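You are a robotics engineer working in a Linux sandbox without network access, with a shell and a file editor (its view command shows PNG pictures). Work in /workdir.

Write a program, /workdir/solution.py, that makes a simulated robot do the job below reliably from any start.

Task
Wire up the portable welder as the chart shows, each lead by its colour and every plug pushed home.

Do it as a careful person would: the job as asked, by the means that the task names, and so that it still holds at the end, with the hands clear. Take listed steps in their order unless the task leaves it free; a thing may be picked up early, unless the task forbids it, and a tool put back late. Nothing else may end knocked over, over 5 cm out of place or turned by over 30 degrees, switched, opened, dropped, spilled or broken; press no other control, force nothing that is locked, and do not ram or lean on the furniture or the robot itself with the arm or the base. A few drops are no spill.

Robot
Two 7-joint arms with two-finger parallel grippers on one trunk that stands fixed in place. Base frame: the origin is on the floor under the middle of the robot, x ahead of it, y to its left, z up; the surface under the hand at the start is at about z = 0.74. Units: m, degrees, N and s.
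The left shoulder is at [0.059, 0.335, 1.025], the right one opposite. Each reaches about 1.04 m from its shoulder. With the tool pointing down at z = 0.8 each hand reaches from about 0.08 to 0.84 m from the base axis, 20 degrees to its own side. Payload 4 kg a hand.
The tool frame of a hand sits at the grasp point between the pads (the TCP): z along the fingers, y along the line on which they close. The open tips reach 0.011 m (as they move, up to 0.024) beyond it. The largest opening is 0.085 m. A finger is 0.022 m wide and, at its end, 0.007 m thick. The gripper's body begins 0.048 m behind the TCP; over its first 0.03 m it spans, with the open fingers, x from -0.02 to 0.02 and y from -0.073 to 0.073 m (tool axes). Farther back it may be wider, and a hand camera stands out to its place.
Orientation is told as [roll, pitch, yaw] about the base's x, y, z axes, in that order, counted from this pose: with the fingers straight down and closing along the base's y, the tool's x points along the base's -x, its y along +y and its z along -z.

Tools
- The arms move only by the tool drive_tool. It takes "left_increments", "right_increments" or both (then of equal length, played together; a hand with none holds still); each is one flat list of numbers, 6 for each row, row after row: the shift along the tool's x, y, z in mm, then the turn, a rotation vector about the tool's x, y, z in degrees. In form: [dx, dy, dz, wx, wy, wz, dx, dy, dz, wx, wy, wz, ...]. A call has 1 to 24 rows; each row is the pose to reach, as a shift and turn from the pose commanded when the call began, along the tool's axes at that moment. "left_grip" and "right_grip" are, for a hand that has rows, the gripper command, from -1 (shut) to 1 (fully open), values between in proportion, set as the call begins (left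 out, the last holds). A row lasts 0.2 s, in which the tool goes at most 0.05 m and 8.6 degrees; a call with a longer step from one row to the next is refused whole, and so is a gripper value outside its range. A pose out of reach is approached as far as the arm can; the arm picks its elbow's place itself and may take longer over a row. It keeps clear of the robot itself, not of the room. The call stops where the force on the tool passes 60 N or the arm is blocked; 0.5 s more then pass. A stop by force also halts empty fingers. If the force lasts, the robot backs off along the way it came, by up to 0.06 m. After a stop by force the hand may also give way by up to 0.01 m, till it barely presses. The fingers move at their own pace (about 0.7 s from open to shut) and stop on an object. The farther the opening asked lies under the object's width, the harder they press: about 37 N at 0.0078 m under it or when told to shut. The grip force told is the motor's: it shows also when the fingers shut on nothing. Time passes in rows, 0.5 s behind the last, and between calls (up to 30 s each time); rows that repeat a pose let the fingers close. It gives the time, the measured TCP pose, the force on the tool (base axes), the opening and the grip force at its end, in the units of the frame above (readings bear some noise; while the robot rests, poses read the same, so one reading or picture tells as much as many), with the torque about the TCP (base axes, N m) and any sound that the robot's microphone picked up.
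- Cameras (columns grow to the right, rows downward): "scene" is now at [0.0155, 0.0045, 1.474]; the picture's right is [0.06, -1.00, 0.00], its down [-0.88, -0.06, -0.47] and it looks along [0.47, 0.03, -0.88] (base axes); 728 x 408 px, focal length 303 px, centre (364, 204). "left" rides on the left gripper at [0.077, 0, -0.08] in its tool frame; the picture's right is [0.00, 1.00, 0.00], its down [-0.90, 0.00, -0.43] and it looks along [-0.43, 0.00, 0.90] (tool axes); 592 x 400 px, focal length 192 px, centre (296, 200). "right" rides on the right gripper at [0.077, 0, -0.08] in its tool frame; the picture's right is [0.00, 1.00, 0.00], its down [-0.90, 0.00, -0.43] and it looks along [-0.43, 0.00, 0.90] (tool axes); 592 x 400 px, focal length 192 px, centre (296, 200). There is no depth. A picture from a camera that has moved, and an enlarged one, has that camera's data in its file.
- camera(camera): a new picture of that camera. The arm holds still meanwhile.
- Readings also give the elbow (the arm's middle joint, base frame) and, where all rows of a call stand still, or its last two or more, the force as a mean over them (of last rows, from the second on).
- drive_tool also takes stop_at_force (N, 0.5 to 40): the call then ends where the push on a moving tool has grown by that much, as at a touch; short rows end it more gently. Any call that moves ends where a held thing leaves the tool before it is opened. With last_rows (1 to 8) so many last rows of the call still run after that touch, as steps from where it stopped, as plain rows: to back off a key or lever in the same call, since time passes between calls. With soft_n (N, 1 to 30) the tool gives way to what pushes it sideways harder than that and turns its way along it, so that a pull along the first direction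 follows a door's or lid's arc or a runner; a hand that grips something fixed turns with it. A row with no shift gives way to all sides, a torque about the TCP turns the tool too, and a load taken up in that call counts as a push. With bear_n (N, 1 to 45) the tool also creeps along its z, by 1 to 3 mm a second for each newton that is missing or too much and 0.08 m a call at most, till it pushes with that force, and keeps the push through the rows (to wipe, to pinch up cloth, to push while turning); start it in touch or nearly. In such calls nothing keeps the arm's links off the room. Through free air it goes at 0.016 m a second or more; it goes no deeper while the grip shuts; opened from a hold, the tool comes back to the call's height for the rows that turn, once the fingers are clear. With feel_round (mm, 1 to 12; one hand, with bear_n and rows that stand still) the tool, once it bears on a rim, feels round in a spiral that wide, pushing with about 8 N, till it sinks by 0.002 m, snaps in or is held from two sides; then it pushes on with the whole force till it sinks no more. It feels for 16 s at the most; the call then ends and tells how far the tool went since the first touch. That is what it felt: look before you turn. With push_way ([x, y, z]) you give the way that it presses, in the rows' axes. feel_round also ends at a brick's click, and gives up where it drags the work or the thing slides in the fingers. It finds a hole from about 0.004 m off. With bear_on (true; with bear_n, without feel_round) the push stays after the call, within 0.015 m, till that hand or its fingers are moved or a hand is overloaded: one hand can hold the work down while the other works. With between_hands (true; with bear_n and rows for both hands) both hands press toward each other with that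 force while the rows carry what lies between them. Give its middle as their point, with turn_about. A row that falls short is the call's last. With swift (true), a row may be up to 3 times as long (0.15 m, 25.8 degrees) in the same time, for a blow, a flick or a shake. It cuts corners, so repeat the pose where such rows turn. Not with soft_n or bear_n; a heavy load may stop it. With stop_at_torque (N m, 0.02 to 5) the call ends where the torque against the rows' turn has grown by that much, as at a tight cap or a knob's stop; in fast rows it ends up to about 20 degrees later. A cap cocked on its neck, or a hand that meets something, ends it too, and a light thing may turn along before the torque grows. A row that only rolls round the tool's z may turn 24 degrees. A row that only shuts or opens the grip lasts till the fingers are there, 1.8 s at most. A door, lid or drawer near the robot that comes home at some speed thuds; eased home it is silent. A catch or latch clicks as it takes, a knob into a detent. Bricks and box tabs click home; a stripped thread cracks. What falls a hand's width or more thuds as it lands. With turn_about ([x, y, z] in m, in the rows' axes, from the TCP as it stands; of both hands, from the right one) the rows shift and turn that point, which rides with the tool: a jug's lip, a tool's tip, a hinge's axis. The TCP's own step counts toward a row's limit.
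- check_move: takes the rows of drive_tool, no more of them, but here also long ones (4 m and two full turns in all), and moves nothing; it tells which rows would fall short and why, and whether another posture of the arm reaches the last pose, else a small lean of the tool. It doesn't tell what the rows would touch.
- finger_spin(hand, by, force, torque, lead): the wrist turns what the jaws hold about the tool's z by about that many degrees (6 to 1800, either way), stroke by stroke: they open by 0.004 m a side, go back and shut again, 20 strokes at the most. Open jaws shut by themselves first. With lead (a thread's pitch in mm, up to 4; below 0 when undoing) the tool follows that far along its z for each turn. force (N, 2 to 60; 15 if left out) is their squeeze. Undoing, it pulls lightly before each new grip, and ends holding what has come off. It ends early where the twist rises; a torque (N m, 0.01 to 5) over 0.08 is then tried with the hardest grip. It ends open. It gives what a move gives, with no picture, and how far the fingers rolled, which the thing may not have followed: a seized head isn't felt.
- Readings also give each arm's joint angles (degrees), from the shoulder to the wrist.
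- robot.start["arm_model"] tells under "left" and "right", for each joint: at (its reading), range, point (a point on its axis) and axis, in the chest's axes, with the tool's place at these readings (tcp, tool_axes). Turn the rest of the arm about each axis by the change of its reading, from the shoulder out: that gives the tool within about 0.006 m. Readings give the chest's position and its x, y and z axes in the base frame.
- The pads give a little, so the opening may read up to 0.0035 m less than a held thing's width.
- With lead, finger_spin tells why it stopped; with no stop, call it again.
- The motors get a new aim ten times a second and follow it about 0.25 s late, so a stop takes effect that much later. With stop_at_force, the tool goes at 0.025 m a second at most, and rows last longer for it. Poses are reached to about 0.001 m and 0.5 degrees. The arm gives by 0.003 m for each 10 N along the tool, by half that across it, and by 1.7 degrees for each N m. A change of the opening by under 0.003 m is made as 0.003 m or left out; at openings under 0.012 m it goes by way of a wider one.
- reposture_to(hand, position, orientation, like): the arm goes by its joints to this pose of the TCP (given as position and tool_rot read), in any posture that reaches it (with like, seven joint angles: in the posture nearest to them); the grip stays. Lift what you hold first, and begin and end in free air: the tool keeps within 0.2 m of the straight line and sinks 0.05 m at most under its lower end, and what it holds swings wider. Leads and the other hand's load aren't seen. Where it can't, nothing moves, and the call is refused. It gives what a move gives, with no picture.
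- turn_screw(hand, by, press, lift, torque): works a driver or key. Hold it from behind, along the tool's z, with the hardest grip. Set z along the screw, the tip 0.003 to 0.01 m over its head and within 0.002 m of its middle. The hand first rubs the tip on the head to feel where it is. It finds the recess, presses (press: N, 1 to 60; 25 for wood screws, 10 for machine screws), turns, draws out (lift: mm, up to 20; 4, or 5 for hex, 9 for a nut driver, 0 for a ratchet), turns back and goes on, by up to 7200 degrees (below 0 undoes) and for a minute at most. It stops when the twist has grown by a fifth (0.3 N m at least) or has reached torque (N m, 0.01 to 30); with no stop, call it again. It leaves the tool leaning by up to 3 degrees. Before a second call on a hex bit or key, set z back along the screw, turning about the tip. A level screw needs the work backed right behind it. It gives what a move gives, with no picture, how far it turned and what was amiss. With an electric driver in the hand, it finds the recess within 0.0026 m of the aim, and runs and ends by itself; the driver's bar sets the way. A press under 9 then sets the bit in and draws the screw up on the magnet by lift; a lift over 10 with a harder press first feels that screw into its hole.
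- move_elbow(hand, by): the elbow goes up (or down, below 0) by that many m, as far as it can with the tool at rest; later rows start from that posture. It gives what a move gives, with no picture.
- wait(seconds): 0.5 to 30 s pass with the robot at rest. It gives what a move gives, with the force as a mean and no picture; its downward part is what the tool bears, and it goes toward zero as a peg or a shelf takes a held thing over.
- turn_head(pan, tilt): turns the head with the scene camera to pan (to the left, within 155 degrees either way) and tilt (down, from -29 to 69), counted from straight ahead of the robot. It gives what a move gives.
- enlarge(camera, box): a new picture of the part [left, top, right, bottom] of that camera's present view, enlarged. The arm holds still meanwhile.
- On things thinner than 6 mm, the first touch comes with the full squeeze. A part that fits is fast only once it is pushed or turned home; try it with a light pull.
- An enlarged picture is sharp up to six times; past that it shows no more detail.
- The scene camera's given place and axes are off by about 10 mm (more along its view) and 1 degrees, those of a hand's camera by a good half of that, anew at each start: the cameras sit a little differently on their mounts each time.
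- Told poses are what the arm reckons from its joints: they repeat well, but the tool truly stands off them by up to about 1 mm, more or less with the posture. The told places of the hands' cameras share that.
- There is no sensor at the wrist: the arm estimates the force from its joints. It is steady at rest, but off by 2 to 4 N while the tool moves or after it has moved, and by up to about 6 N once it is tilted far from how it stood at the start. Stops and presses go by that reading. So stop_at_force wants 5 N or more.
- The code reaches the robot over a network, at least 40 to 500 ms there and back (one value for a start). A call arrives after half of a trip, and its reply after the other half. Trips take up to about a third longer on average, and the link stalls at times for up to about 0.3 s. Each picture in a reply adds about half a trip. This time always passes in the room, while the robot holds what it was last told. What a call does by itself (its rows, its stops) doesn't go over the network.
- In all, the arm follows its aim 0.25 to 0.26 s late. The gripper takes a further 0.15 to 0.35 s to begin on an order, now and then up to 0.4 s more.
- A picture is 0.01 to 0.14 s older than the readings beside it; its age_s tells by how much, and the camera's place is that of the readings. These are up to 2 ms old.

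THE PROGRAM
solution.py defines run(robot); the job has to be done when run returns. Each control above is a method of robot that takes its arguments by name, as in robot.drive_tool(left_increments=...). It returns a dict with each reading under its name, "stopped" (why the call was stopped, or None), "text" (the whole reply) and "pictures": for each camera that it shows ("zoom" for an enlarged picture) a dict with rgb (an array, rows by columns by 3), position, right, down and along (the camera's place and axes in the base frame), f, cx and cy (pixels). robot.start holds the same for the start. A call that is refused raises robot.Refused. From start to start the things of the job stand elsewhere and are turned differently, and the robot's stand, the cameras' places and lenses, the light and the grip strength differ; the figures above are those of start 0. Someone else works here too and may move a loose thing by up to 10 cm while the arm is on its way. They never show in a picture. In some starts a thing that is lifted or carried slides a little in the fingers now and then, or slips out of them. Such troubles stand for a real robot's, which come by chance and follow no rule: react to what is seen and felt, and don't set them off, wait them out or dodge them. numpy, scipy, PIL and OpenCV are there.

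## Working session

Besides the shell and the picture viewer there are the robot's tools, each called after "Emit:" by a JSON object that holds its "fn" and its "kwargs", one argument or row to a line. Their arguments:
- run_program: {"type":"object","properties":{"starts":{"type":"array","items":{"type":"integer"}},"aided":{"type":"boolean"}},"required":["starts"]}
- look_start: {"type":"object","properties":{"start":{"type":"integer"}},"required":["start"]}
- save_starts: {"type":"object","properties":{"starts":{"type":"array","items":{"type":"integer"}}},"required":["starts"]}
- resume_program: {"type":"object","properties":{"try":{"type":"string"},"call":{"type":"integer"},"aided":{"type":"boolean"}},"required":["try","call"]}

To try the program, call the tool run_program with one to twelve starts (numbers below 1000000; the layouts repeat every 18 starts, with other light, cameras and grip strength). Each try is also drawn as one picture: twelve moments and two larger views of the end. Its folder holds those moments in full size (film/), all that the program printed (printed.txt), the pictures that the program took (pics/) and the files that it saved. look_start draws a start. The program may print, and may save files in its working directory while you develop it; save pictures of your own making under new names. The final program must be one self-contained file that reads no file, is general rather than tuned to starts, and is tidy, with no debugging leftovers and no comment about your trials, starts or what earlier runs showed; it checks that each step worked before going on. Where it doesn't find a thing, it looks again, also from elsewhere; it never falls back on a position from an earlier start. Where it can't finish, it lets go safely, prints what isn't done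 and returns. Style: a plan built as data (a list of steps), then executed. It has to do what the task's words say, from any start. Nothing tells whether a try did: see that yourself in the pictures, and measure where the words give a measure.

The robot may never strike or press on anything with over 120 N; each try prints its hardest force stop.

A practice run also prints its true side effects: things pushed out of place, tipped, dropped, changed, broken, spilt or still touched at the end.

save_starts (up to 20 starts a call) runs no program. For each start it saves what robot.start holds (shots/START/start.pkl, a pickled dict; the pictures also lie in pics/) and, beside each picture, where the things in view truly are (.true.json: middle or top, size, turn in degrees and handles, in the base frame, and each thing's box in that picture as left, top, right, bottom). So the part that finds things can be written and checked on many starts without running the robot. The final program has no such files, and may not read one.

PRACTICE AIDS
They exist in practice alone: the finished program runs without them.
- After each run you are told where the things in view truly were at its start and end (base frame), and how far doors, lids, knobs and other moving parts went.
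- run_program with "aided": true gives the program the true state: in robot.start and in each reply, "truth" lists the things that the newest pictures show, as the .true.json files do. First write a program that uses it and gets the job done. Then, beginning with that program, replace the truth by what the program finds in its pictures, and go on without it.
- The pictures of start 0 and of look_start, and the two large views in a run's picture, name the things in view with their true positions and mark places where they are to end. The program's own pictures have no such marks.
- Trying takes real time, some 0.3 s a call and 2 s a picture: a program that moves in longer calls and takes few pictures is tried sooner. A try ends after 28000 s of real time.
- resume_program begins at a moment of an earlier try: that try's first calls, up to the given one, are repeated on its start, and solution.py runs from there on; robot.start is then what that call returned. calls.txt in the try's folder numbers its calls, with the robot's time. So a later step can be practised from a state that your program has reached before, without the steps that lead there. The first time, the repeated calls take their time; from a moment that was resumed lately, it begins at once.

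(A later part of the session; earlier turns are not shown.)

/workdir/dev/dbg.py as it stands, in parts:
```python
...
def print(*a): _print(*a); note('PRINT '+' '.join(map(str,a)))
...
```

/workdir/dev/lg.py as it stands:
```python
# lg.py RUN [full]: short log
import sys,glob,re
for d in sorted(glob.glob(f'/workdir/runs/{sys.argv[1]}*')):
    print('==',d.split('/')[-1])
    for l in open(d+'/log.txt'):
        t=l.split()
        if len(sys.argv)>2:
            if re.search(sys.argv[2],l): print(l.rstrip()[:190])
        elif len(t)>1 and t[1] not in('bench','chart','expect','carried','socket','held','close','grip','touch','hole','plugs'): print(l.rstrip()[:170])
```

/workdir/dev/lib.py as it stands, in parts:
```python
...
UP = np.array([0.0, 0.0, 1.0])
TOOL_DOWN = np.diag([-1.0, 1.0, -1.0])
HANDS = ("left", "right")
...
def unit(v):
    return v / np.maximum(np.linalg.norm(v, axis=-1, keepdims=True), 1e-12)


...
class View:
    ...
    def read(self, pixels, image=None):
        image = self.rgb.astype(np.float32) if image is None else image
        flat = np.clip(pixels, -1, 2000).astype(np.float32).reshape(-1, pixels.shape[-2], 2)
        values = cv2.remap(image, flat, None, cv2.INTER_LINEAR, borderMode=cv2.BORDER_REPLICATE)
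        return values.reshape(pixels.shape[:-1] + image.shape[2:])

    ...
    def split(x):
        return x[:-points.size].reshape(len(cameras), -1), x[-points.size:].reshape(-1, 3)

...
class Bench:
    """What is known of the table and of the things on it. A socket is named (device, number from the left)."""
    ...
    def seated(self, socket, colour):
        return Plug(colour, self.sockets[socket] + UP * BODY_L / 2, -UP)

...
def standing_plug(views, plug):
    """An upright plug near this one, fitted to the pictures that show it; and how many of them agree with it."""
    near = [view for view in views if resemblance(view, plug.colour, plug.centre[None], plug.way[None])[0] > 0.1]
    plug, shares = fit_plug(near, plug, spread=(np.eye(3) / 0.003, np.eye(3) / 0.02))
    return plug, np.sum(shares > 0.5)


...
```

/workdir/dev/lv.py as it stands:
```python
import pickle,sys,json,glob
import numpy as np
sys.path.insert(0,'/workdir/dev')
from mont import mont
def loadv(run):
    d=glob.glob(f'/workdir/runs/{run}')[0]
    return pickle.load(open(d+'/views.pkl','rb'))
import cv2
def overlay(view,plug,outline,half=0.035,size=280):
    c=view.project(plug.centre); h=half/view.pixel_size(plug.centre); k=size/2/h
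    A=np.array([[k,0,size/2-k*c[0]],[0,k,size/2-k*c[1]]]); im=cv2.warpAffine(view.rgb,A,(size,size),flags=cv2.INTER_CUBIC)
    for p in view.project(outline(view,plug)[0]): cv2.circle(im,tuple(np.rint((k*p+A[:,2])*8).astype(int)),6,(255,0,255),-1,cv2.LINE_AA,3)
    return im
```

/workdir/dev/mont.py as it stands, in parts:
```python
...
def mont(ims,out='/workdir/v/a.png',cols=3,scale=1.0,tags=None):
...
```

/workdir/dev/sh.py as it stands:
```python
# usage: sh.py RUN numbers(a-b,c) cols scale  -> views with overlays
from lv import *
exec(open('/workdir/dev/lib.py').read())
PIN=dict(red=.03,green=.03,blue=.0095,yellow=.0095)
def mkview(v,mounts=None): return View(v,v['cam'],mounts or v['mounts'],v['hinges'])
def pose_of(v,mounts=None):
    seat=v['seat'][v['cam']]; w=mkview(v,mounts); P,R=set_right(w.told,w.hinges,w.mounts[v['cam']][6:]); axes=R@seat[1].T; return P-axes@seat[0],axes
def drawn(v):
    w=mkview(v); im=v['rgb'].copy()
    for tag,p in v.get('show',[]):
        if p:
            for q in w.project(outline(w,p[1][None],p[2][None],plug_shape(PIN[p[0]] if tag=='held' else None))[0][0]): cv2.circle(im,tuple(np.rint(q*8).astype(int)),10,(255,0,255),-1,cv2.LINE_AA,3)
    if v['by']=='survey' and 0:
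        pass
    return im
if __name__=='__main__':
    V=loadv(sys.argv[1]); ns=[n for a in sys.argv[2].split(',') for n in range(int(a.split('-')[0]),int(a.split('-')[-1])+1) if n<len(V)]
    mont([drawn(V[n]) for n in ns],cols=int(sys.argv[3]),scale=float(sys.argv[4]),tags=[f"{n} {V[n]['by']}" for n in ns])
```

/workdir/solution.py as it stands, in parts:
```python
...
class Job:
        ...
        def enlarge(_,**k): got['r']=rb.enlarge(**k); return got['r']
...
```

```bash
cd /workdir/dev; for s in 1 6 8; do python3 lg.py 023_start$s 'route|hole|held' | grep -A7 "'welder', 1" | cut -c1-110; done; cat > mv.py <<'E'
# mv.py cols scale RUN:n,n RUN:n ...
from sh import *
ims=[];tags=[]
for a in sys.argv[3:]:
    name,sel=a.split(':'); V=loadv(name)
    for n in [n for a in sel.split(',') for n in range(int(a.split('-')[0]),int(a.split('-')[-1])+1) if n<len(V)]:
        ims.append(drawn(V[n])); tags.append(f"{name[4:]} {n} {V[n]['by']} {V[n]['t']:.0f}")
mont(ims,cols=int(sys.argv[1]),scale=float(sys.argv[2]),tags=tags)
E
```

```text
411 route arm=right socket=('welder', 1) style=(78, 0, 0.03) s=0.000 at=[0.384 0.160 0.748] gcost=0.441 cost=2
422 held #87 at=[-3.0 -0.859 20.0] by=[1.4 -0.859 -1.1] slant=77 wy=0.002 support=0.628
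431 held #88 at=[-2.6 -0.883 19.6] by=[0.392 -0.023 -0.368] slant=77 wy=-0.001 support=0.663
434 hole #90 off=[-0.463 -0.055 0.026] miss=0.126
434 held #91 at=[-2.4 -0.840 19.4] by=[0.242 0.042 -0.263] slant=77 wy=0.002 support=0.633
441 press heard= went=[-1.6 1.1 -14.4] F=[1.1 1.4 4.2] how=[26, 4] st=): it sank and bears again, or is held f
443 held #92 at=[2.0 -0.619 21.2] by=[4.4 0.221 1.8] slant=89 wy=0.009 support=0.655
479 route arm=right socket=('battery', 0) style=(70, 0, 0.03) s=0.000 at=[0.346 0.135 0.747] gcost=0.320 cost=
--
537 route arm=right socket=('welder', 1) style=(70, 0, 0.03) s=0.000 at=[0.283 0.160 0.748] gcost=0.320 cost=3
560 route arm=right socket=('welder', 1) style=(70, 0, 0.03) s=0.000 at=[0.283 0.160 0.749] gcost=0.320 cost=3
573 held #104 at=[-3.9 0.215 18.7] by=[1.0 0.215 -0.076] slant=78 wy=-0.004 support=0.712
578 held #105 at=[-4.3 0.184 19.4] by=[-0.454 -0.031 0.655] slant=78 wy=0.001 support=0.594
583 hole #107 off=[-0.489 0.318 -0.901] miss=0.009
583 held #108 at=[-4.2 0.249 19.2] by=[0.140 0.065 -0.120] slant=78 wy=0.003 support=0.601
592 press heard=snap went=[-0.303 0.092 -14.7] F=[0.200 -2.1 -1.8] how=[26, 4] st=): it sank and bears again, 
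== 023_start11
93 route arm=left socket=('welder', 0) style=(78, 8, 0.03) s=0.000 at=[0.381 -0.102 0.747] gcost=2.4 cost=6.2 
--
411 route arm=right socket=('welder', 1) style=(78, 0, 0.022) s=0.000 at=[0.281 0.049 0.747] gcost=0.724 cost=
422 held #84 at=[-4.9 -0.259 21.0] by=[0.030 -0.259 0.701] slant=77 wy=0.002 support=0.628
430 held #85 at=[-4.8 -0.252 21.0] by=[0.030 0.007 0.052] slant=78 wy=0.003 support=0.617
433 hole #87 off=[-0.486 0.143 -0.497] miss=0.125
433 held #88 at=[-4.8 -0.243 21.0] by=[0.063 0.009 0.038] slant=78 wy=0.000 support=0.614
440 press heard=snap went=[0.098 -0.145 -15.0] F=[-0.500 2.7 2.8] how=[26, 4] st=): it sank and bears again, o
464 route arm=right socket=('battery', 0) style=(78, 0, 0.03) s=0.000 at=[0.252 0.048 0.747] gcost=0.000 cost=
475 held #95 at=[-3.3 -0.336 19.1] by=[1.4 -0.336 -0.713] slant=76 wy=-0.006 support=0.664
--
329 route arm=right socket=('welder', 1) style=(78, 0, 0.03) s=0.000 at=[0.375 0.182 0.748] gcost=0.000 cost=2
339 held #63 at=[-4.9 -0.364 20.2] by=[-0.438 -0.364 0.917] slant=79 wy=0.001 support=0.656
349 held #64 at=[-4.8 -0.392 20.1] by=[0.143 -0.028 -0.040] slant=79 wy=0.004 support=0.617
352 hole #66 off=[-0.272 0.579 -0.673] miss=0.078
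352 held #67 at=[-5.1 -0.417 20.5] by=[-0.284 -0.025 0.311] slant=79 wy=0.003 support=0.626
358 press heard=snap went=[-0.197 -0.299 -15.0] F=[-5.2 -2.8 -1.1] how=[26, 4] st=): it sank and bears again, 
382 route arm=right socket=('welder', 0) style=(78, 0, 0.022) s=0.000 at=[0.394 -0.088 0.748] gcost=0.480 cost
392 held #74 at=[-5.2 -0.386 20.9] by=[-0.443 -0.386 0.832] slant=79 wy=0.002 support=0.643
--
516 route arm=left socket=('welder', 1) style=(78, 0, 0.03) s=0.000 at=[0.308 0.067 0.749] gcost=0.000 cost=2.
527 held #95 at=[-4.3 -0.710 18.7] by=[0.612 -0.710 -0.045] slant=78 wy=0.008 support=0.683
533 held #96 at=[-5.0 -0.596 19.5] by=[-0.713 0.114 0.850] slant=79 wy=0.007 support=0.609
537 hole #98 off=[-0.673 -1.1 -0.324] miss=0.090
537 held #99 at=[-5.2 -0.563 19.8] by=[-0.172 0.033 0.272] slant=79 wy=0.009 support=0.595
544 press heard=snap went=[-0.902 0.751 -15.3] F=[-2.4 0.700 -1.1] how=[26, 4] st=: it sank and bears again, o
== 023_start15
104 route arm=left socket=('welder', 3) style=(78, 0, 0.03) s=0.000 at=[0.343 0.019 0.750] gcost=0.200 cost=6.
--
648 route arm=right socket=('welder', 1) style=(78, 0, 0.03) s=0.000 at=[0.298 0.029 0.747] gcost=0.446 cost=2
661 held #93 at=[-5.8 -0.466 21.5] by=[-1.4 -0.466 2.0] slant=78 wy=0.001 support=0.595
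671 held #94 at=[-4.8 -0.457 20.5] by=[1.1 0.009 -1.0] slant=77 wy=-0.002 support=0.643
675 hole #96 off=[-0.340 -0.290 -0.389] miss=0.116
675 held #97 at=[-4.9 -0.457 20.8] by=[-0.176 0.000 0.264] slant=77 wy=0.001 support=0.638
683 press heard=snap went=[-1.0 0.706 -14.9] F=[0.200 0.900 0.700] how=[26, 4] st=): it sank and bears again, 
711 route arm=right socket=('battery', 0) style=(70, 0, 0.022) s=0.000 at=[0.256 0.023 0.747] gcost=0.800 cost
724 held #104 at=[-4.0 -0.355 19.2] by=[0.491 -0.355 -1.5] slant=78 wy=0.002 support=0.692
--
314 route arm=left socket=('welder', 1) style=(78, 0, 0.03) s=0.000 at=[0.428 0.210 0.747] gcost=0.440 cost=2.
324 held #62 at=[-5.4 -0.162 21.1] by=[-0.845 -0.162 -0.259] slant=77 wy=-0.001 support=0.664
329 held #63 at=[-4.3 -0.143 19.8] by=[1.0 0.019 -1.3] slant=77 wy=0.002 support=0.692
329 held #68 at=[-4.9 -0.205 20.5] by=[-0.571 -0.062 0.695] slant=77 wy=0.001 support=0.692
334 held #69 at=[-5.2 -0.134 21.0] by=[-0.335 0.071 0.431] slant=78 wy=0.001 support=0.652
338 hole #71 off=[2.0 1.1 -0.608] miss=0.080
338 held #72 at=[-4.8 -0.097 20.5] by=[0.411 0.036 -0.503] slant=77 wy=-0.003 support=0.670
344 press heard=snap went=[-2.1 -0.170 -14.9] F=[0.800 -1.3 3.0] how=[26, 4] st=: it sank and bears again, or 
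409 route arm=right socket=('welder', 1) style=(78, 0, 0.022) s=0.000 at=[0.308 0.154 0.747] gcost=0.480 cost=
420 held #84 at=[-3.7 -0.441 20.1] by=[0.887 -0.441 0.194] slant=78 wy=0.004 support=0.672
429 held #85 at=[-3.2 -0.493 19.7] by=[0.539 -0.052 -0.388] slant=77 wy=0.006 support=0.657
433 hole #90 off=[-0.365 0.219 0.411] miss=0.000
433 held #91 at=[-3.5 -0.410 20.0] by=[-0.338 0.083 0.299] slant=78 wy=0.006 support=0.631
444 press heard=snap went=[-1.1 -0.327 -14.0] F=[2.1 -0.800 6.7] how=[26, 4] st=): it sank and bears again, or
469 route arm=right socket=('battery', 0) style=(70, 0, 0.03) s=0.000 at=[0.273 0.120 0.747] gcost=0.320 cost=
481 held #98 at=[-3.7 -0.460 19.8] by=[1.2 -0.460 -0.566] slant=78 wy=0.005 support=0.756
402 route arm=right socket=('welder', 1) style=(78, 0, 0.03) s=0.000 at=[0.399 0.122 0.747] gcost=0.446 cost=2
414 held #84 at=[-4.7 0.422 21.4] by=[-0.423 0.422 0.235] slant=78 wy=0.007 support=0.703
422 held #85 at=[-4.6 0.388 21.3] by=[0.055 -0.034 -0.100] slant=78 wy=0.008 support=0.666
422 held #90 at=[-4.6 0.400 21.4] by=[-0.034 0.012 0.070] slant=79 wy=0.005 support=0.669
428 held #91 at=[-4.5 0.396 21.2] by=[0.191 -0.004 -0.161] slant=78 wy=0.004 support=0.678
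433 hole #96 off=[0.161 -0.206 -0.341] miss=0.199
433 held #97 at=[-4.8 0.421 21.5] by=[-0.327 0.025 0.340] slant=79 wy=0.004 support=0.637
440 press heard=snap went=[-0.686 -2.2 -14.5] F=[0.600 0.600 3.8] how=[26, 4] st=): it sank and bears again, o
```

```bash
cd /workdir/dev; sed -i "s|for d in sorted(glob.glob(f'/workdir/runs/{sys.argv\[1\]}\*')):|for d in sorted(glob.glob(f'/workdir/runs/{sys.argv[1]}'+('' if 'start' in sys.argv[1] else '*'))):|" lg.py; python3 mv.py 4 0.66 023_start9:42-45 023_start1:89-92 023_start6:86,90,91,92 023_start8:92,96,97,98
```

```text
(no output)
```

View /workdir/v/a.png

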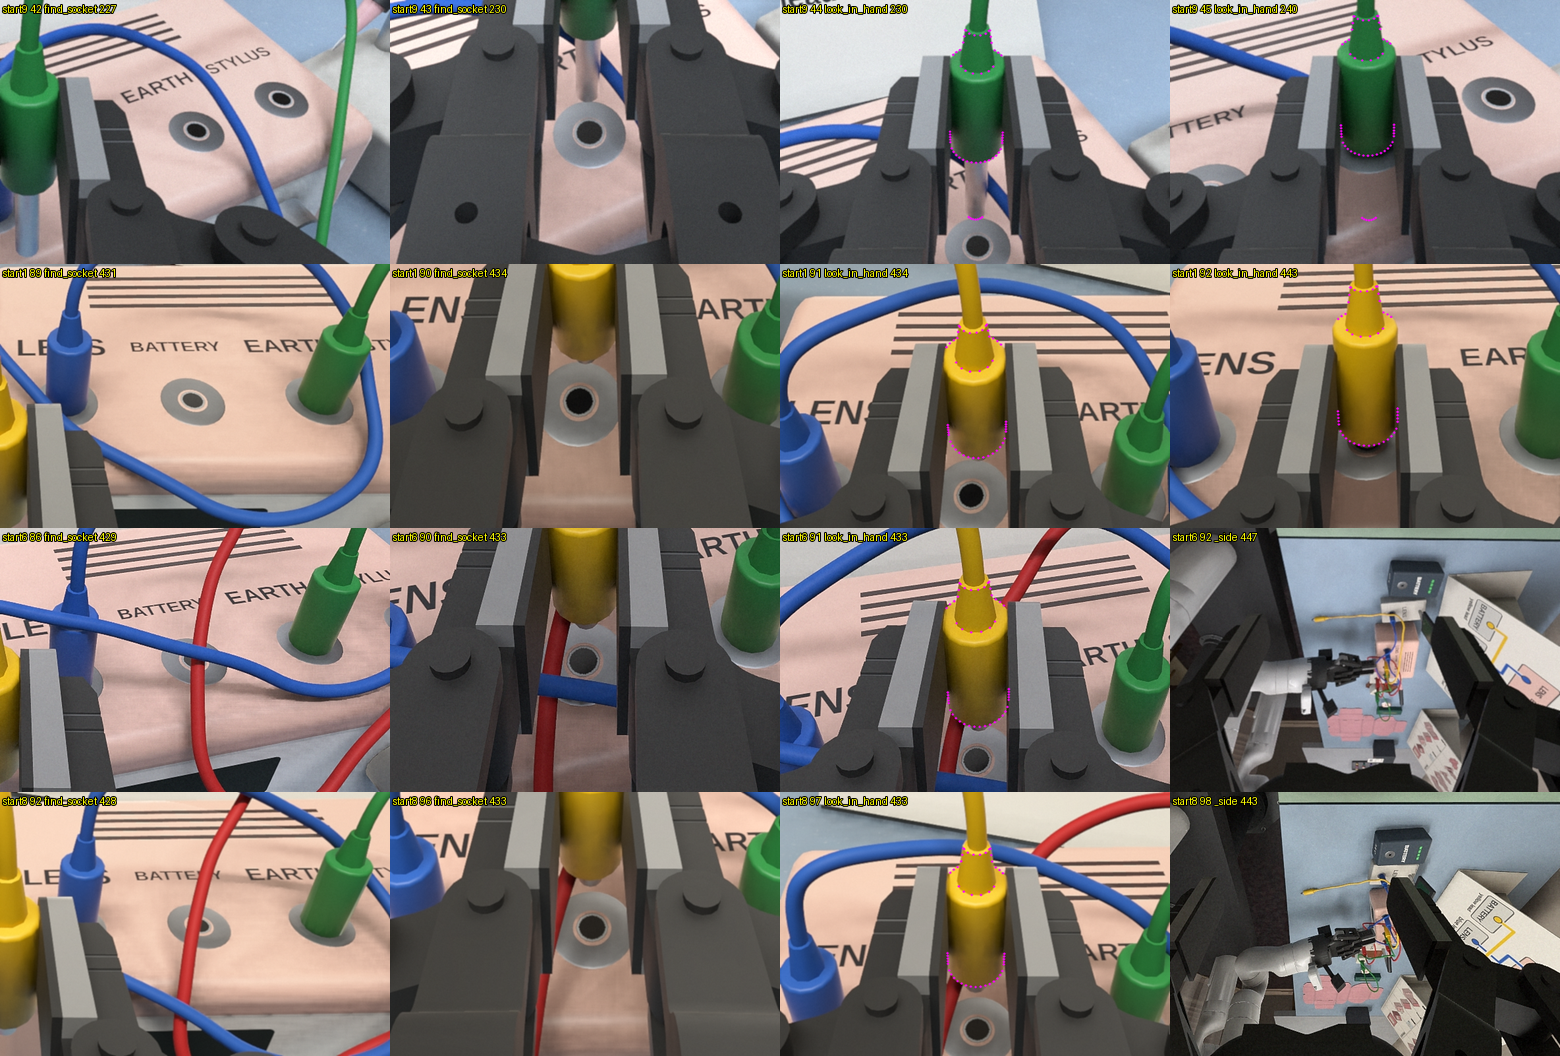

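```bash
cd /workdir/dev; cat > t27.py <<'E'
from off import *
for name in sys.argv[1:]:
    V=loadv(name); S=[i for i,v in enumerate(V) if v['by']=='survey' and v['cam']=='scene']; print(name)
    for k,i in enumerate(S):
        views=[mkview(v) for v in V[i:i+3]]; b0=V[min(i+3,len(V)-1)]['bench']; b=Bench(b0['table'],dict(b0['sockets']),dict(b0['yaws'])); out=[]
        if k>9 and k<len(S)-1: continue
        for s,c in V[i]['bench']['filled'].items():
            p,n=standing_plug(views,b.seated(s,c)); out.append(f"{c[0]}{s[0][0]} {1000*(p.centre-b.seated(s,c).centre)[2]:+.1f}/{n}")
        print('  ',k,' '.join(out))
E
python3 t27.py 023_start1 023_start6 023_start8 023_start9 023_start5
```

```text
023_start1
   0 
   1 bw -0.7/3
   2 bw -0.4/2 bl +0.5/2
   3 bw -0.2/2 bl +0.6/2 rw -0.8/3
   4 bw +0.7/2 bl +0.4/2 rw -1.2/3 rs -0.1/3
   5 bw +0.6/2 bl +0.4/2 rw -0.3/3 rs +0.1/3 gw -1.6/3
   6 bw +0.5/2 bl +0.7/2 rw -0.3/3 rs -0.1/3 gw -1.6/3 ge -0.2/3
   7 bw -0.4/3 bl +0.3/2 rw -0.4/3 rs -0.2/1 gw -1.7/3 ge -0.3/3 yw -0.7/3
   8 bw -0.3/3 bl -0.3/2 rw -0.4/3 rs -0.0/1 gw -1.2/3 ge -0.1/3 yw -1.1/3 yb +0.0/3
023_start6
   0 
   1 rw -0.5/3
   2 rw -0.9/3 rs +0.2/3
   3 rw -0.8/3 rs -0.0/3 bw -1.8/3
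   4 rw -0.3/3 rs -0.3/3 bw -2.1/3 bl +0.3/2
   5 rw +0.0/2 rs +0.5/3 bw -1.9/3 bl +0.1/2 gw -0.9/3
   6 rw -0.5/2 rs -1.0/2 bw -2.1/2 bl +0.6/2 gw -0.8/3 ge -1.0/3
   7 rw -0.9/2 rs -0.8/2 bw -1.8/2 bl +0.1/2 gw -1.4/2 ge -1.4/3 yw +0.2/2
   8 rw -0.8/2 rs -0.4/3 bw -1.6/2 bl -0.0/2 gw -1.3/2 ge -1.2/3 yw -1.0/1 yb +0.8/3
023_start8
   0 
   1 rw -1.8/3
   2 rw -1.6/3 rs -2.0/3
   3 rw -1.7/3 rs -1.6/3 bw -1.0/2
   4 rw -1.8/3 rs -2.0/3 bw -1.1/3 bl +0.0/3
   5 rw -1.9/2 rs -1.7/3 bw -0.6/3 bl +0.1/3 gw -1.4/3
   6 rw -1.5/2 rs -1.8/2 bw -1.0/3 bl -0.1/3 gw -1.6/3 ge -1.3/3
   7 rw -1.5/3 rs -1.9/2 bw -0.8/3 bl +0.1/3 gw -1.2/1 ge -1.1/3 yw -0.4/3
   8 rw -1.5/3 rs -2.1/2 bw -0.8/3 bl +0.0/3 gw -1.2/2 ge -1.3/3 yw -0.6/3 yb -0.6/3
023_start9
   0 
   1 bw -1.5/2
   2 bw -0.8/3 bl +1.2/3
   3 bw +0.1/2 bl +0.6/2 gw -1.5/3
   4 bw +0.1/3 bl +0.7/3 gw -1.4/3 ge -0.8/3
   5 bw +0.0/3 bl +0.1/3 gw -1.4/2 ge -0.8/3 rw -0.8/3
   6 bw +0.2/3 bl +1.6/2 gw -1.1/2 ge -0.7/3 rw -0.4/3 rs -0.2/3
   7 bw +0.0/3 bl +1.5/3 gw +3.3/2 ge -0.6/3 rw -0.3/2 rs -0.4/3 yw +0.6/2
   8 bw +0.7/2 bl +1.3/3 gw +3.5/2 ge -0.7/3 rw +0.4/3 rs -0.3/3 yw -0.9/3 yb +0.0/2
023_start5
   0 
   1 bw -0.5/3
   2 bw -0.5/3 bl +0.1/3
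   3 bw -0.4/3 bl -0.0/3 rw +0.0/3
   4 bw -0.6/3 bl +0.0/3 rw -0.2/3 rs -0.8/3
   5 bw -0.4/3 bl +0.6/3 rw +0.1/3 rs -0.5/3 yw -0.4/3
   6 bw -0.4/3 bl +0.1/3 rw +0.1/3 rs -0.6/3 yw -0.3/3 yb -0.2/3
   7 bw -0.4/3 bl -0.3/3 rw -0.5/3 rs -1.8/3 yw -1.0/3 yb -0.3/3 gw +0.0/3
   8 bw -0.5/3 bl -0.2/3 rw -0.2/3 rs -0.8/3 yw -0.8/3 yb -0.3/3 gw -0.2/3 ge -0.9/3
```

```bash
cd /workdir/dev; grep -n feel_round ../runs/023_start8/calls.txt | cut -c1-60,200-420; grep -B3 -A4 -n feel_round ../runs/023_start8/calls.txt | tail -18 | cut -c1-130;  awk '$1>430 && $1<450' ../runs/023_start8/calls.log | cut -c1-260; awk '$1>433 && $1<460' ../runs/023_start1/calls.log | cut -c1-200
```

```text
433.0 find_socket drive r n11 cmd=[72 -52 -8.0] got=[72 -53 -8.2] F=[-1.5, 1.8, 1.4] T=[-0.31, 0.04, -0.12] w=13.9 p=[0.559 0.030 0.862] q=[61 60 6.3 121 -45 -75 -4.5]  
435.1 line_up drive r n5 cmd=[-0.5 0.4 -13.8] got=[-0.6 1.0 -13.4] F=[0.1, 0.6, 2.7] T=[-0.13, 0.29, 0.03] w=13.9 p=[0.558 0.031 0.849] q=[60 62 5.1 120 -45 -76 -4.6]  
440.1 press drive r n2 cmd=[0.0 0.0 0.0] got=[-0.7 -2.2 -14.5] F=[0.6, 0.6, 3.8] T=[-0.07, 0.32, -0.12] w=13.9 p=[0.558 0.029 0.835] q=[60 66 5.5 119 -45 -81 -8.9] snap stopped in row 2 (right hand): it sank and bears again, or is held from two sides; the com
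441.5 push_in drive r n2 cmd=[0.0 0.0 0.0] got=[0.3 -0.1 -0.8] F=[1.5, 2.5, 2.3] T=[-0.06, 0.21, -0.2] w=23.5 p=[0.558 0.029 0.834] q=[60 66 5.6 119 -45 -81 -9.0]  
443.1 push_in drive r n5 cmd=[-39 -8.1 6.2] got=[-39 -8.0 6.3] F=[0.4, 1.9, 0.2] T=[-0.01, 0.12, -0.18] w=23.5 p=[0.519 0.021 0.840] q=[64 66 3.6 124 -49 -85 -11.3]  
446.9 withdraw drive r n11 cmd=[-19.3 -4.1 2] got=[-18.7 -3.4 2] F=[0.7, 0.7, 1.9] T=[-0.2, 0.19, 0.04] w=23.5 p=[0.5 0.018 1.0] q=[43 16.7 -10.2 103 -131 -38 104]  
434.3 find_socket drive r n11 cmd=[66 -59 -6.7] got=[66 -59 -6.5] F=[0.0, 1.0, 2.0] T=[-0.14, 0.33, -0.35] w=14.0 p=[0.535 0.034 0.862] q=[60 59 -3.1 118 -57 -77 4.7]  
436.5 line_up drive r n5 cmd=[0.1 0.3 -14.4] got=[0.8 0.1 -14.0] F=[0.6, 2.0, 2.9] T=[-0.2, 0.46, -0.46] w=14.0 p=[0.536 0.034 0.848] q=[60 61 -2.8 117 -57 -78 3.5]  
440.6 press drive r n2 cmd=[0.0 0.0 0.0] got=[-1.6 1.1 -14.4] F=[1.1, 1.4, 4.2] T=[-0.09, 0.69, -0.47] w=14.0 p=[0.534 0.035 0.833] q=[62 66 -1.7 115 -57 -82 -0.9]  stopped in row 2 (right hand): it s
443.2 press drive r n10 cmd=[0.0 0.0 0.0] got=[-0.4 -0.2 -0.8] F=[-1.1, 0.7, 25.5] T=[-0.08, 0.27, -0.61] w=14.0 p=[0.534 0.035 0.833] q=[62 67 -1.3 115 -58 -84 -2.5]  
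445.5 push_in drive r n2 cmd=[0.0 0.0 0.0] got=[-0.1 -0.1 0.0] F=[1.9, 2.2, 4.0] T=[-0.12, 0.69, -0.57] w=23.7 p=[0.534 0.035 0.833] q=[63 67 -1.1 115 -58 -84 -2.6]  
447.1 press_shoulder drive r n5 cmd=[-0.0 -0.0 29.2] got=[-0.4 -0.5 14.5] F=[2.0, 1.9, 1.9] T=[-0.16, 0.38, -0.59] w=23.7 p=[0.533 0.035 0.847] q=[62 64 -1.6 116 -58 -82 -0.3]  
448.5 press_shoulder drive r n2 cmd=[0.0 0.0 0.0] got=[-0.1 0.2 -0.2] F=[2.0, 2.7, 1.8] T=[-0.15, 0.39, -0.6] w=14.0 p=[0.533 0.035 0.847] q=[62 64 -1.6 116 -58 -82 -0.3]  
451.5 press drive r n12 cmd=[0.0 0.0 0.0] got=[0.4 0.3 -9.1] F=[-0.2, 1.1, 28.7] T=[-0.16, 0.14, -0.43] w=13.6 p=[0.534 0.035 0.838] q=[63 66 -0.9 115 -58 -84 -2.2]  
454.5 press drive r n12 cmd=[0.0 0.0 0.0] got=[-3.0 0.2 -11.8] F=[1.1, 1.9, 39.1] T=[-0.27, -0.04, -0.46] w=13.6 p=[0.531 0.035 0.826] q=[64 70 -0.2 114 -58 -86 -3.7] snap 
455.9 press_shoulder drive r n2 cmd=[0.0 0.0 0.0] got=[0.5 3.2 -0.1] F=[0.8, 5.1, 37.9] T=[-0.32, -0.22, -0.44] w=23.2 p=[0.531 0.039 0.826] q=[64 70 -0.2 114 -58 -86 -3.2]  
457.5 push_in drive r n5 cmd=[-40 -3.9 4.3] got=[-38 -8.0 -2.4] F=[7.1, 4.8, 25.4] T=[-0.27, -0.05, -0.49] w=23.2 p=[0.493 0.031 0.824] q=[67 69 -2.4 118 -62 -88 -5.8]  
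```

```bash
cd /workdir/dev; head -5 ../runs/023_start1/calls.txt | cut -c1-200; awk '{print}' ../runs/023_start1/calls.txt | grep -E " (43[0-9]|44[0-9]|45[0-9])\.[0-9]" | cut -c1-170;  grep -E " (43[0-9]|44[0-4])\.[0-9]" ../runs/023_start8/calls.txt | cut -c1-170
```

```text
1 1.8 s drive_tool
2 3.8 s drive_tool
3 15.9 s reposture_to
4 28.0 s reposture_to
5 29.2 s turn_head
232 430.8 s drive_tool
233 430.9 s enlarge
234 431.3 s enlarge
235 434.3 s drive_tool
236 434.4 s enlarge
237 434.6 s enlarge
238 436.5 s drive_tool
239 440.6 s drive_tool
240 443.2 s drive_tool
241 443.3 s enlarge
242 445.5 s drive_tool
243 447.1 s drive_tool
244 448.5 s drive_tool
245 451.5 s drive_tool
246 454.5 s drive_tool
247 455.9 s drive_tool
248 457.5 s drive_tool
249 457.6 s enlarge
245 433.0 s drive_tool
246 433.1 s enlarge
247 433.3 s enlarge
248 435.1 s drive_tool
249 440.1 s drive_tool
250 441.5 s drive_tool
251 443.1 s drive_tool
252 443.2 s enlarge
```

```bash
cd /workdir/dev; cat > x2.py <<'E'

def note(*a,**k): pass
def run(robot):
    s=robot.start; hand=min(HANDS,key=lambda h:s[h+'_gripper_width']); st=[s]
    def pose(): return np.array(st[0][hand+'_position']),Rot.from_euler('xyz',st[0][hand+'_tool_rot'],degrees=True).as_matrix()@TOOL_DOWN
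    p0,R0=pose(); f=unit(R0[:,2]*[1,1,0]); B=np.array([f,np.cross(UP,f),UP]); F0=np.array(s[hand+'_ft_force']); T0=np.array(s[hand+'_wrist_torque']); c=[0]
    def go(dz,n=2,rest=2,**k):
        R=pose()[1]
        rows=[np.r_[R.T@UP*dz*min(i+1,n)/n,0,0,0] for i in range(n+rest)]
        st[0]=r=robot.drive_tool(**{hand+'_increments':np.ravel(rows).tolist()},**k); p,R=pose()
        print(dz,'t',r['time_s'],'at',(1000*B@(p-p0)).round(1),'F',(B@(r[hand+'_ft_force']-F0)).round(1),'w',r[hand+'_gripper_width'],r.get('heard',''),(r['stopped'] or ''),{a:b for a,b in k.items() if a not in('push_way','turn_about')})
        return r
    def truth(name='yellow plug'):
        r=robot.camera(camera=hand); print('   ',[(t['name'],t.get('middle')) for t in r['truth'] if name in t['name'] or 'welder' in t['name']])
    def way(): return dict(push_way=(pose()[1].T@-UP).tolist(),turn_about=[-0.027,0,0.025])
    def grip(w): return go(0,n=1,rest=1,**{hand+'_grip':2*w/0.085-1})
    exec(EXP)
EXP='''
truth()
print(go(0,n=1,rest=1,bear_n=26,feel_round=4,**way())['text'][:700]); truth()
print(go(0,n=1,rest=9,bear_n=26,soft_n=3,**way())['text'][:500]); truth()
go(0); truth()
go(0,n=1,rest=9,bear_n=34,soft_n=3,**way()); truth()
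go(0,n=1,rest=9,bear_n=40,soft_n=3,**way()); truth()
grip(0.024); truth()
go(10)
go(10)
'''
E
cat lib.py x2.py > ../solution.py
```

```text
(no output)
```

Emit:
{"fn": "resume_program", "kwargs": {
  "try": "023_start1",
  "call": 238,
  "aided": true
}}

```text
start 1: the program ran to its end; ended at 455 s after 15 calls; force stops 0; side effects: pw welder is still touched; picture: runs/024_start1/film.png
truly, at the start (base frame, m): yellow lead middle [0.339, 0.277, 0.743]; yellow plug middle [0.344, 0.153, 0.747], turned -158.0 degrees; yellow plug middle [0.383, 0.161, 0.747], turned -156.0 degrees; blue lead middle [0.46, -0.207, 0.743]; blue plug middle [0.435, -0.085, 0.747], turned -65.0 degrees; blue plug middle [0.475, -0.084, 0.747], turned -139.0 degrees; red lead middle [0.442, 0.293, 0.743]; red plug middle [0.468, 0.161, 0.747], turned -150.0 degrees; red plug middle [0.506, 0.174, 0.747], turned 7.0 degrees; green lead middle [0.41, -0.106, 0.743]; green plug middle [0.428, 0.008, 0.747], turned 1.0 degrees; green plug middle [0.467, 0.013, 0.747], turned -7.0 degrees; stylus stand middle [0.597, -0.143, 0.797], turned -93.0 degrees; portable welder middle [0.577, 0.019, 0.776], turned -85.0 degrees; earth block middle [0.586, -0.249, 0.76], turned -81.0 degrees; lens stand middle [0.602, 0.18, 0.795], turned -83.0 degrees
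truly, at the end (base frame, m): yellow lead middle [0.517, 0.125, 0.8]; yellow plug middle [0.345, 0.135, 0.747], turned -92.0 degrees; yellow plug middle [0.554, 0.038, 0.831], turned 6.0 degrees; blue lead middle [0.556, 0.063, 0.832]; blue plug middle [0.571, 0.175, 0.783], turned -154.0 degrees; blue plug middle [0.549, 0.08, 0.826], turned -163.0 degrees; red lead middle [0.632, -0.099, 0.879]; red plug middle [0.567, -0.141, 0.784], turned -15.0 degrees; red plug middle [0.561, -0.046, 0.816], turned 28.0 degrees; green lead middle [0.576, -0.136, 0.839]; green plug middle [0.557, -0.254, 0.784], turned 170.0 degrees; green plug middle [0.557, -0.004, 0.816], turned -151.0 degrees; portable welder middle [0.577, 0.019, 0.776], turned -85.0 degrees; lens stand middle [0.601, 0.18, 0.795], turned -83.0 degrees; stylus stand middle [0.597, -0.143, 0.797], turned -93.0 degrees; battery pack middle [0.61, 0.283, 0.765], turned -80.0 degrees
truly, parts that move: pink mailer left inner wall turns from 90 (shut) to 0 (open) degrees: 0 at the start, 0 to 0 on the way, 0 at the end; pink mailer left front ear turns from 90 (shut) to 0 (open) degrees: -0 at the start, -0 to -0 on the way, -0 at the end; pink mailer left wall top turns from 90 (shut) to 0 (open) degrees: 0 at the start, 0 to 0 on the way, 0 at the end; pink mailer left outer wall turns from 90 (shut) to 0 (open) degrees: -0 at the start, -0 to -0 on the way, -0 at the end
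lug', None), ('portable welder', None)]
0 t 440.6 at [ -1.6   1.5 -13.3] F [ 0.5 -0.8  0.8] w 0.014  stopped in row 2 (right hand): it sank and bears again, or is held from two sides; the commanded pose is now the measured one {'bear_n': 26, 'feel_round': 4}
time_s: 440.6
left_position: [0.3598, 0.5001, 1.0796]
left_tool_rot: [0.0, -9.9, -89.8]
left_ft_force: [-0.3, 0.6, -0.4]
left_mean force: [-0.12, 0.65, -0.2]
left_wrist_torque: [-0.54, -0.02, 0.11]
left_gripper_width: 0.0851
left_grasp_force: 0.1
left_joint angles: [-35.3, 8.7, 1.9, 91.5, -8.2, 85.8, -52.0]
left_elbow: [0.1092, 0.3709, 1.4411]
right_position: [0.5337, 0.0357, 0.8339]
right_tool_rot: [-4.7, 80.0, -179.6]
right_ft_force: [1.2, 1.3, 3.7]
right_mean force: [-1.11, 1.07, 15.81]
right_wrist_torque: [-0.17, 0.58, -0.33]
right_gripper_width: 0.014
right_grasp_force: 25.7
right_joint angles: [61.7, 65.2, -1.9, 115.4, -57.4, -81.8, -0.4]
right_elbow: [0.246, 0.004, 1.2021]
right joint
    [('yellow plug', None), ('yellow plug', None), ('portable welder', None)]
0 t 443.4 at [ -2.2   1.2 -14.2] F [-2.2 -1.5 22.5] w 0.014   {'bear_n': 26, 'soft_n': 3}
time_s: 443.4
left_position: [0.3593, 0.5, 1.0799]
left_tool_rot: [0.0, -9.9, -89.8]
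left_ft_force: [-0.3, 0.7, -0.3]
left_mean force: [-0.27, 0.66, -0.38]
left_wrist_torque: [-0.54, -0.02, 0.11]
left_gripper_width: 0.0851
left_grasp_force: 0.1
left_joint angles: [-35.3, 8.7, 1.9, 91.5, -8.2, 85.8, -52.0]
left_elbow: [0.1092, 0.3709, 1.4411]
right_position: [0.5331, 0.0354, 0.833]
right_tool_rot: [-9.3, 81.8, 175.6]
right_ft_force: [-1.5, 0.3, 25.4]
right_mean force: [-2.42, -0.19, 22.4]
right_w
    [('yellow plug', None), ('yellow plug', None), ('portable welder', None)]
0 t 444.9 at [ -2.2   1.2 -14.2] F [-2.4 -1.6 22.5] w 0.014   {}
    [('yellow plug', None), ('yellow plug', None), ('portable welder', None)]
0 t 447.7 at [ -3.2   1.4 -20.4] F [-1.1 -1.3 30.5] w 0.0136   {'bear_n': 34, 'soft_n': 3}
    [('yellow plug', None), ('yellow plug', None), ('portable welder', None)]
0 t 450.4 at [ -2.3   1.5 -18.8] F [ 2.9 -0.3 38.2] w 0.0136   {'bear_n': 40, 'soft_n': 3}
    [('yellow plug', None), ('yellow plug', None), ('portable welder', None)]
0 t 452.0 at [ -1.3   3.6 -19.1] F [ 6.9  2.2 37.3] w 0.0232   {'right_grip': -0.43529411764705883}
    [('yellow plug', None), ('yellow plug', None), ('portable welder', None)]
10 t 453.5 at [ -0.8   2.2 -18.9] F [ 9.4  3.2 23.7] w 0.0232   {}
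10 t 454.9 at [ -5.1   0.7 -18.3] F [ 5.2  2.1 12. ] w 0.0237   {}
```

```bash
cd /workdir/dev; python3 - <<'E'
s=open('x2.py').read()
s=s.replace("print('   ',[(t['name'],t.get('middle')) for t in r['truth'] if name in t['name'] or 'welder' in t['name']])","print('   ',[[v for k,v in t.items() if k in('center','centre','position','top','middle','pos')] or t for t in r['truth'] if name in t['name']])")
s=s[:s.index("EXP='''")]+"""EXP='''
print(s[hand+'_grasp_force'],[t for t in robot.camera(camera=hand)['truth'] if 'yellow plug' in t['name']][:1])
grip(0.024); truth()
go(24,n=3)
grip(0); truth()
robot.enlarge(camera=hand,box=[196,130,396,265])
for n in (15,25,35):
    go(0,n=1,rest=7,bear_n=n,soft_n=3,**way()); truth()
robot.enlarge(camera=hand,box=[196,130,396,265])
go(0,n=1,rest=5,bear_n=2,soft_n=3,**way())
grip(0.024); truth()
go(10)
'''
"""
open('x2.py','w').write(s)
E
cat lib.py x2.py > ../solution.py
```

```text
(no output)
```

Emit:
{"fn": "resume_program", "kwargs": {
  "try": "023_start8",
  "call": 249,
  "aided": true
}}

```text
start 8: the program ran to its end; ended at 458 s after 18 calls; force stops 0; side effects: none; picture: runs/025_start8/film.png
truly, at the start (base frame, m): yellow lead middle [0.334, 0.228, 0.743]; yellow plug middle [0.363, 0.107, 0.747], turned 21.0 degrees; yellow plug middle [0.4, 0.123, 0.747], turned 20.0 degrees; blue lead middle [0.436, -0.24, 0.743]; blue plug middle [0.445, -0.116, 0.747], turned 173.0 degrees; blue plug middle [0.484, -0.125, 0.747], turned -150.0 degrees; red lead middle [0.477, 0.246, 0.743]; red plug middle [0.46, 0.113, 0.747], turned -169.0 degrees; red plug middle [0.5, 0.114, 0.747], turned -12.0 degrees; green lead middle [0.347, -0.18, 0.743]; green plug middle [0.359, -0.046,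 0.747], turned -28.0 degrees; green plug middle [0.398, -0.056, 0.747], turned -23.0 degrees; battery pack middle [0.574, 0.271, 0.765], turned -86.0 degrees; lens stand middle [0.581, 0.18, 0.795], turned -90.0 degrees; earth block middle [0.593, -0.253, 0.76], turned -95.0 degrees; stylus stand middle [0.58, -0.14, 0.797], turned -90.0 degrees
truly, at the end (base frame, m): yellow lead middle [0.528, 0.125, 0.804]; yellow plug middle [0.37, 0.092, 0.747], turned -73.0 degrees; yellow plug middle [0.578, 0.034, 0.826], turned 9.0 degrees; blue lead middle [0.562, 0.056, 0.833]; blue plug middle [0.55, 0.18, 0.782], turned -154.0 degrees; blue plug middle [0.569, 0.075, 0.826], turned -170.0 degrees; red lead middle [0.568, -0.026, 0.831]; red plug middle [0.55, -0.14, 0.784], turned -34.0 degrees; red plug middle [0.597, -0.048, 0.816], turned 35.0 degrees; green lead middle [0.568, -0.15, 0.84]; green plug middle [0.563, -0.251, 0.784], turned -138.0 degrees; green plug middle [0.588, -0.007, 0.816], turned -170.0 degrees; portable welder middle [0.605, 0.018, 0.776], turned -77.0 degrees; lens stand middle [0.581, 0.18, 0.795], turned -90.0 degrees; stylus stand middle [0.58, -0.14, 0.797], turned -90.0 degrees; battery pack middle [0.574, 0.271, 0.765], turned -86.0 degrees
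truly, parts that move: pink mailer left inner wall turns from 90 (shut) to 0 (open) degrees: 0 at the start, 0 to 0 on the way, 0 at the end; pink mailer left front ear turns from 90 (shut) to 0 (open) degrees: -0 at the start, -0 to -0 on the way, -0 at the end; pink mailer left wall top turns from 90 (shut) to 0 (open) degrees: 0 at the start, 0 to 0 on the way, 0 at the end; pink mailer left outer wall turns from 90 (shut) to 0 (open) degrees: -0 at the start, -0 to -0 on the way, -0 at the end
30.0 [{'name': 'yellow plug', 'centre': [0.37, 0.092, 0.747], 'size': [0.014, 0.014, 0.048], 'yaw': -73.0, 'tilt': 90, 'foot_top_z': [0.737, 0.757]}]
0 t 441.7 at [ 0.7  0.1 -1. ] F [ 1.4  0.5 -1.3] w 0.0235   {'right_grip': -0.43529411764705883}
    [[[0.37, 0.092, 0.747]], [[0.578, 0.032, 0.829]]]
24 t 443.6 at [ 0.5  0.3 23.4] F [ 0.8  1.1 -3. ] w 0.0235   {}
0 t 445.0 at [ 0.6 -0.1 23.6] F [ 0.4 -0.6 -2.3] w 0.0077   {'right_grip': -1.0}
    [[[0.37, 0.092, 0.747]], [[0.577, 0.033, 0.829]]]
0 t 447.7 at [ 1.1 -0.2 23.4] F [-2.  -0.9 11.4] w 0.0077   {'bear_n': 15, 'soft_n': 3}
    [[[0.37, 0.092, 0.747]], [[0.578, 0.033, 0.829]]]
0 t 450.1 at [ 2.7  0.4 20.1] F [-0.1 -0.7 19.8] w 0.0079   {'bear_n': 25, 'soft_n': 3}
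    [[[0.37, 0.092, 0.747]], [[0.578, 0.034, 0.826]]]
0 t 452.5 at [ 3.1  0.3 18.9] F [ 0.6 -1.  30.2] w 0.0079   {'bear_n': 35, 'soft_n': 3}
    [[[0.37, 0.092, 0.747]], [[0.578, 0.034, 0.826]]]
0 t 454.6 at [ 2.4  0.4 20.2] F [ 4.6  1.  -2.4] w 0.0079   {'bear_n': 2, 'soft_n': 3}
0 t 455.9 at [ 1.6 -0.8 19.8] F [-0.4  0.9 -3.8] w 0.0245   {'right_grip': -0.43529411764705883}
    [[[0.37, 0.092, 0.747]], [[0.578, 0.034, 0.826]]]
10 t 457.5 at [ 1.6 -1.2 29.7] F [-0.5  0.2 -3.5] w 0.0245   {}
```

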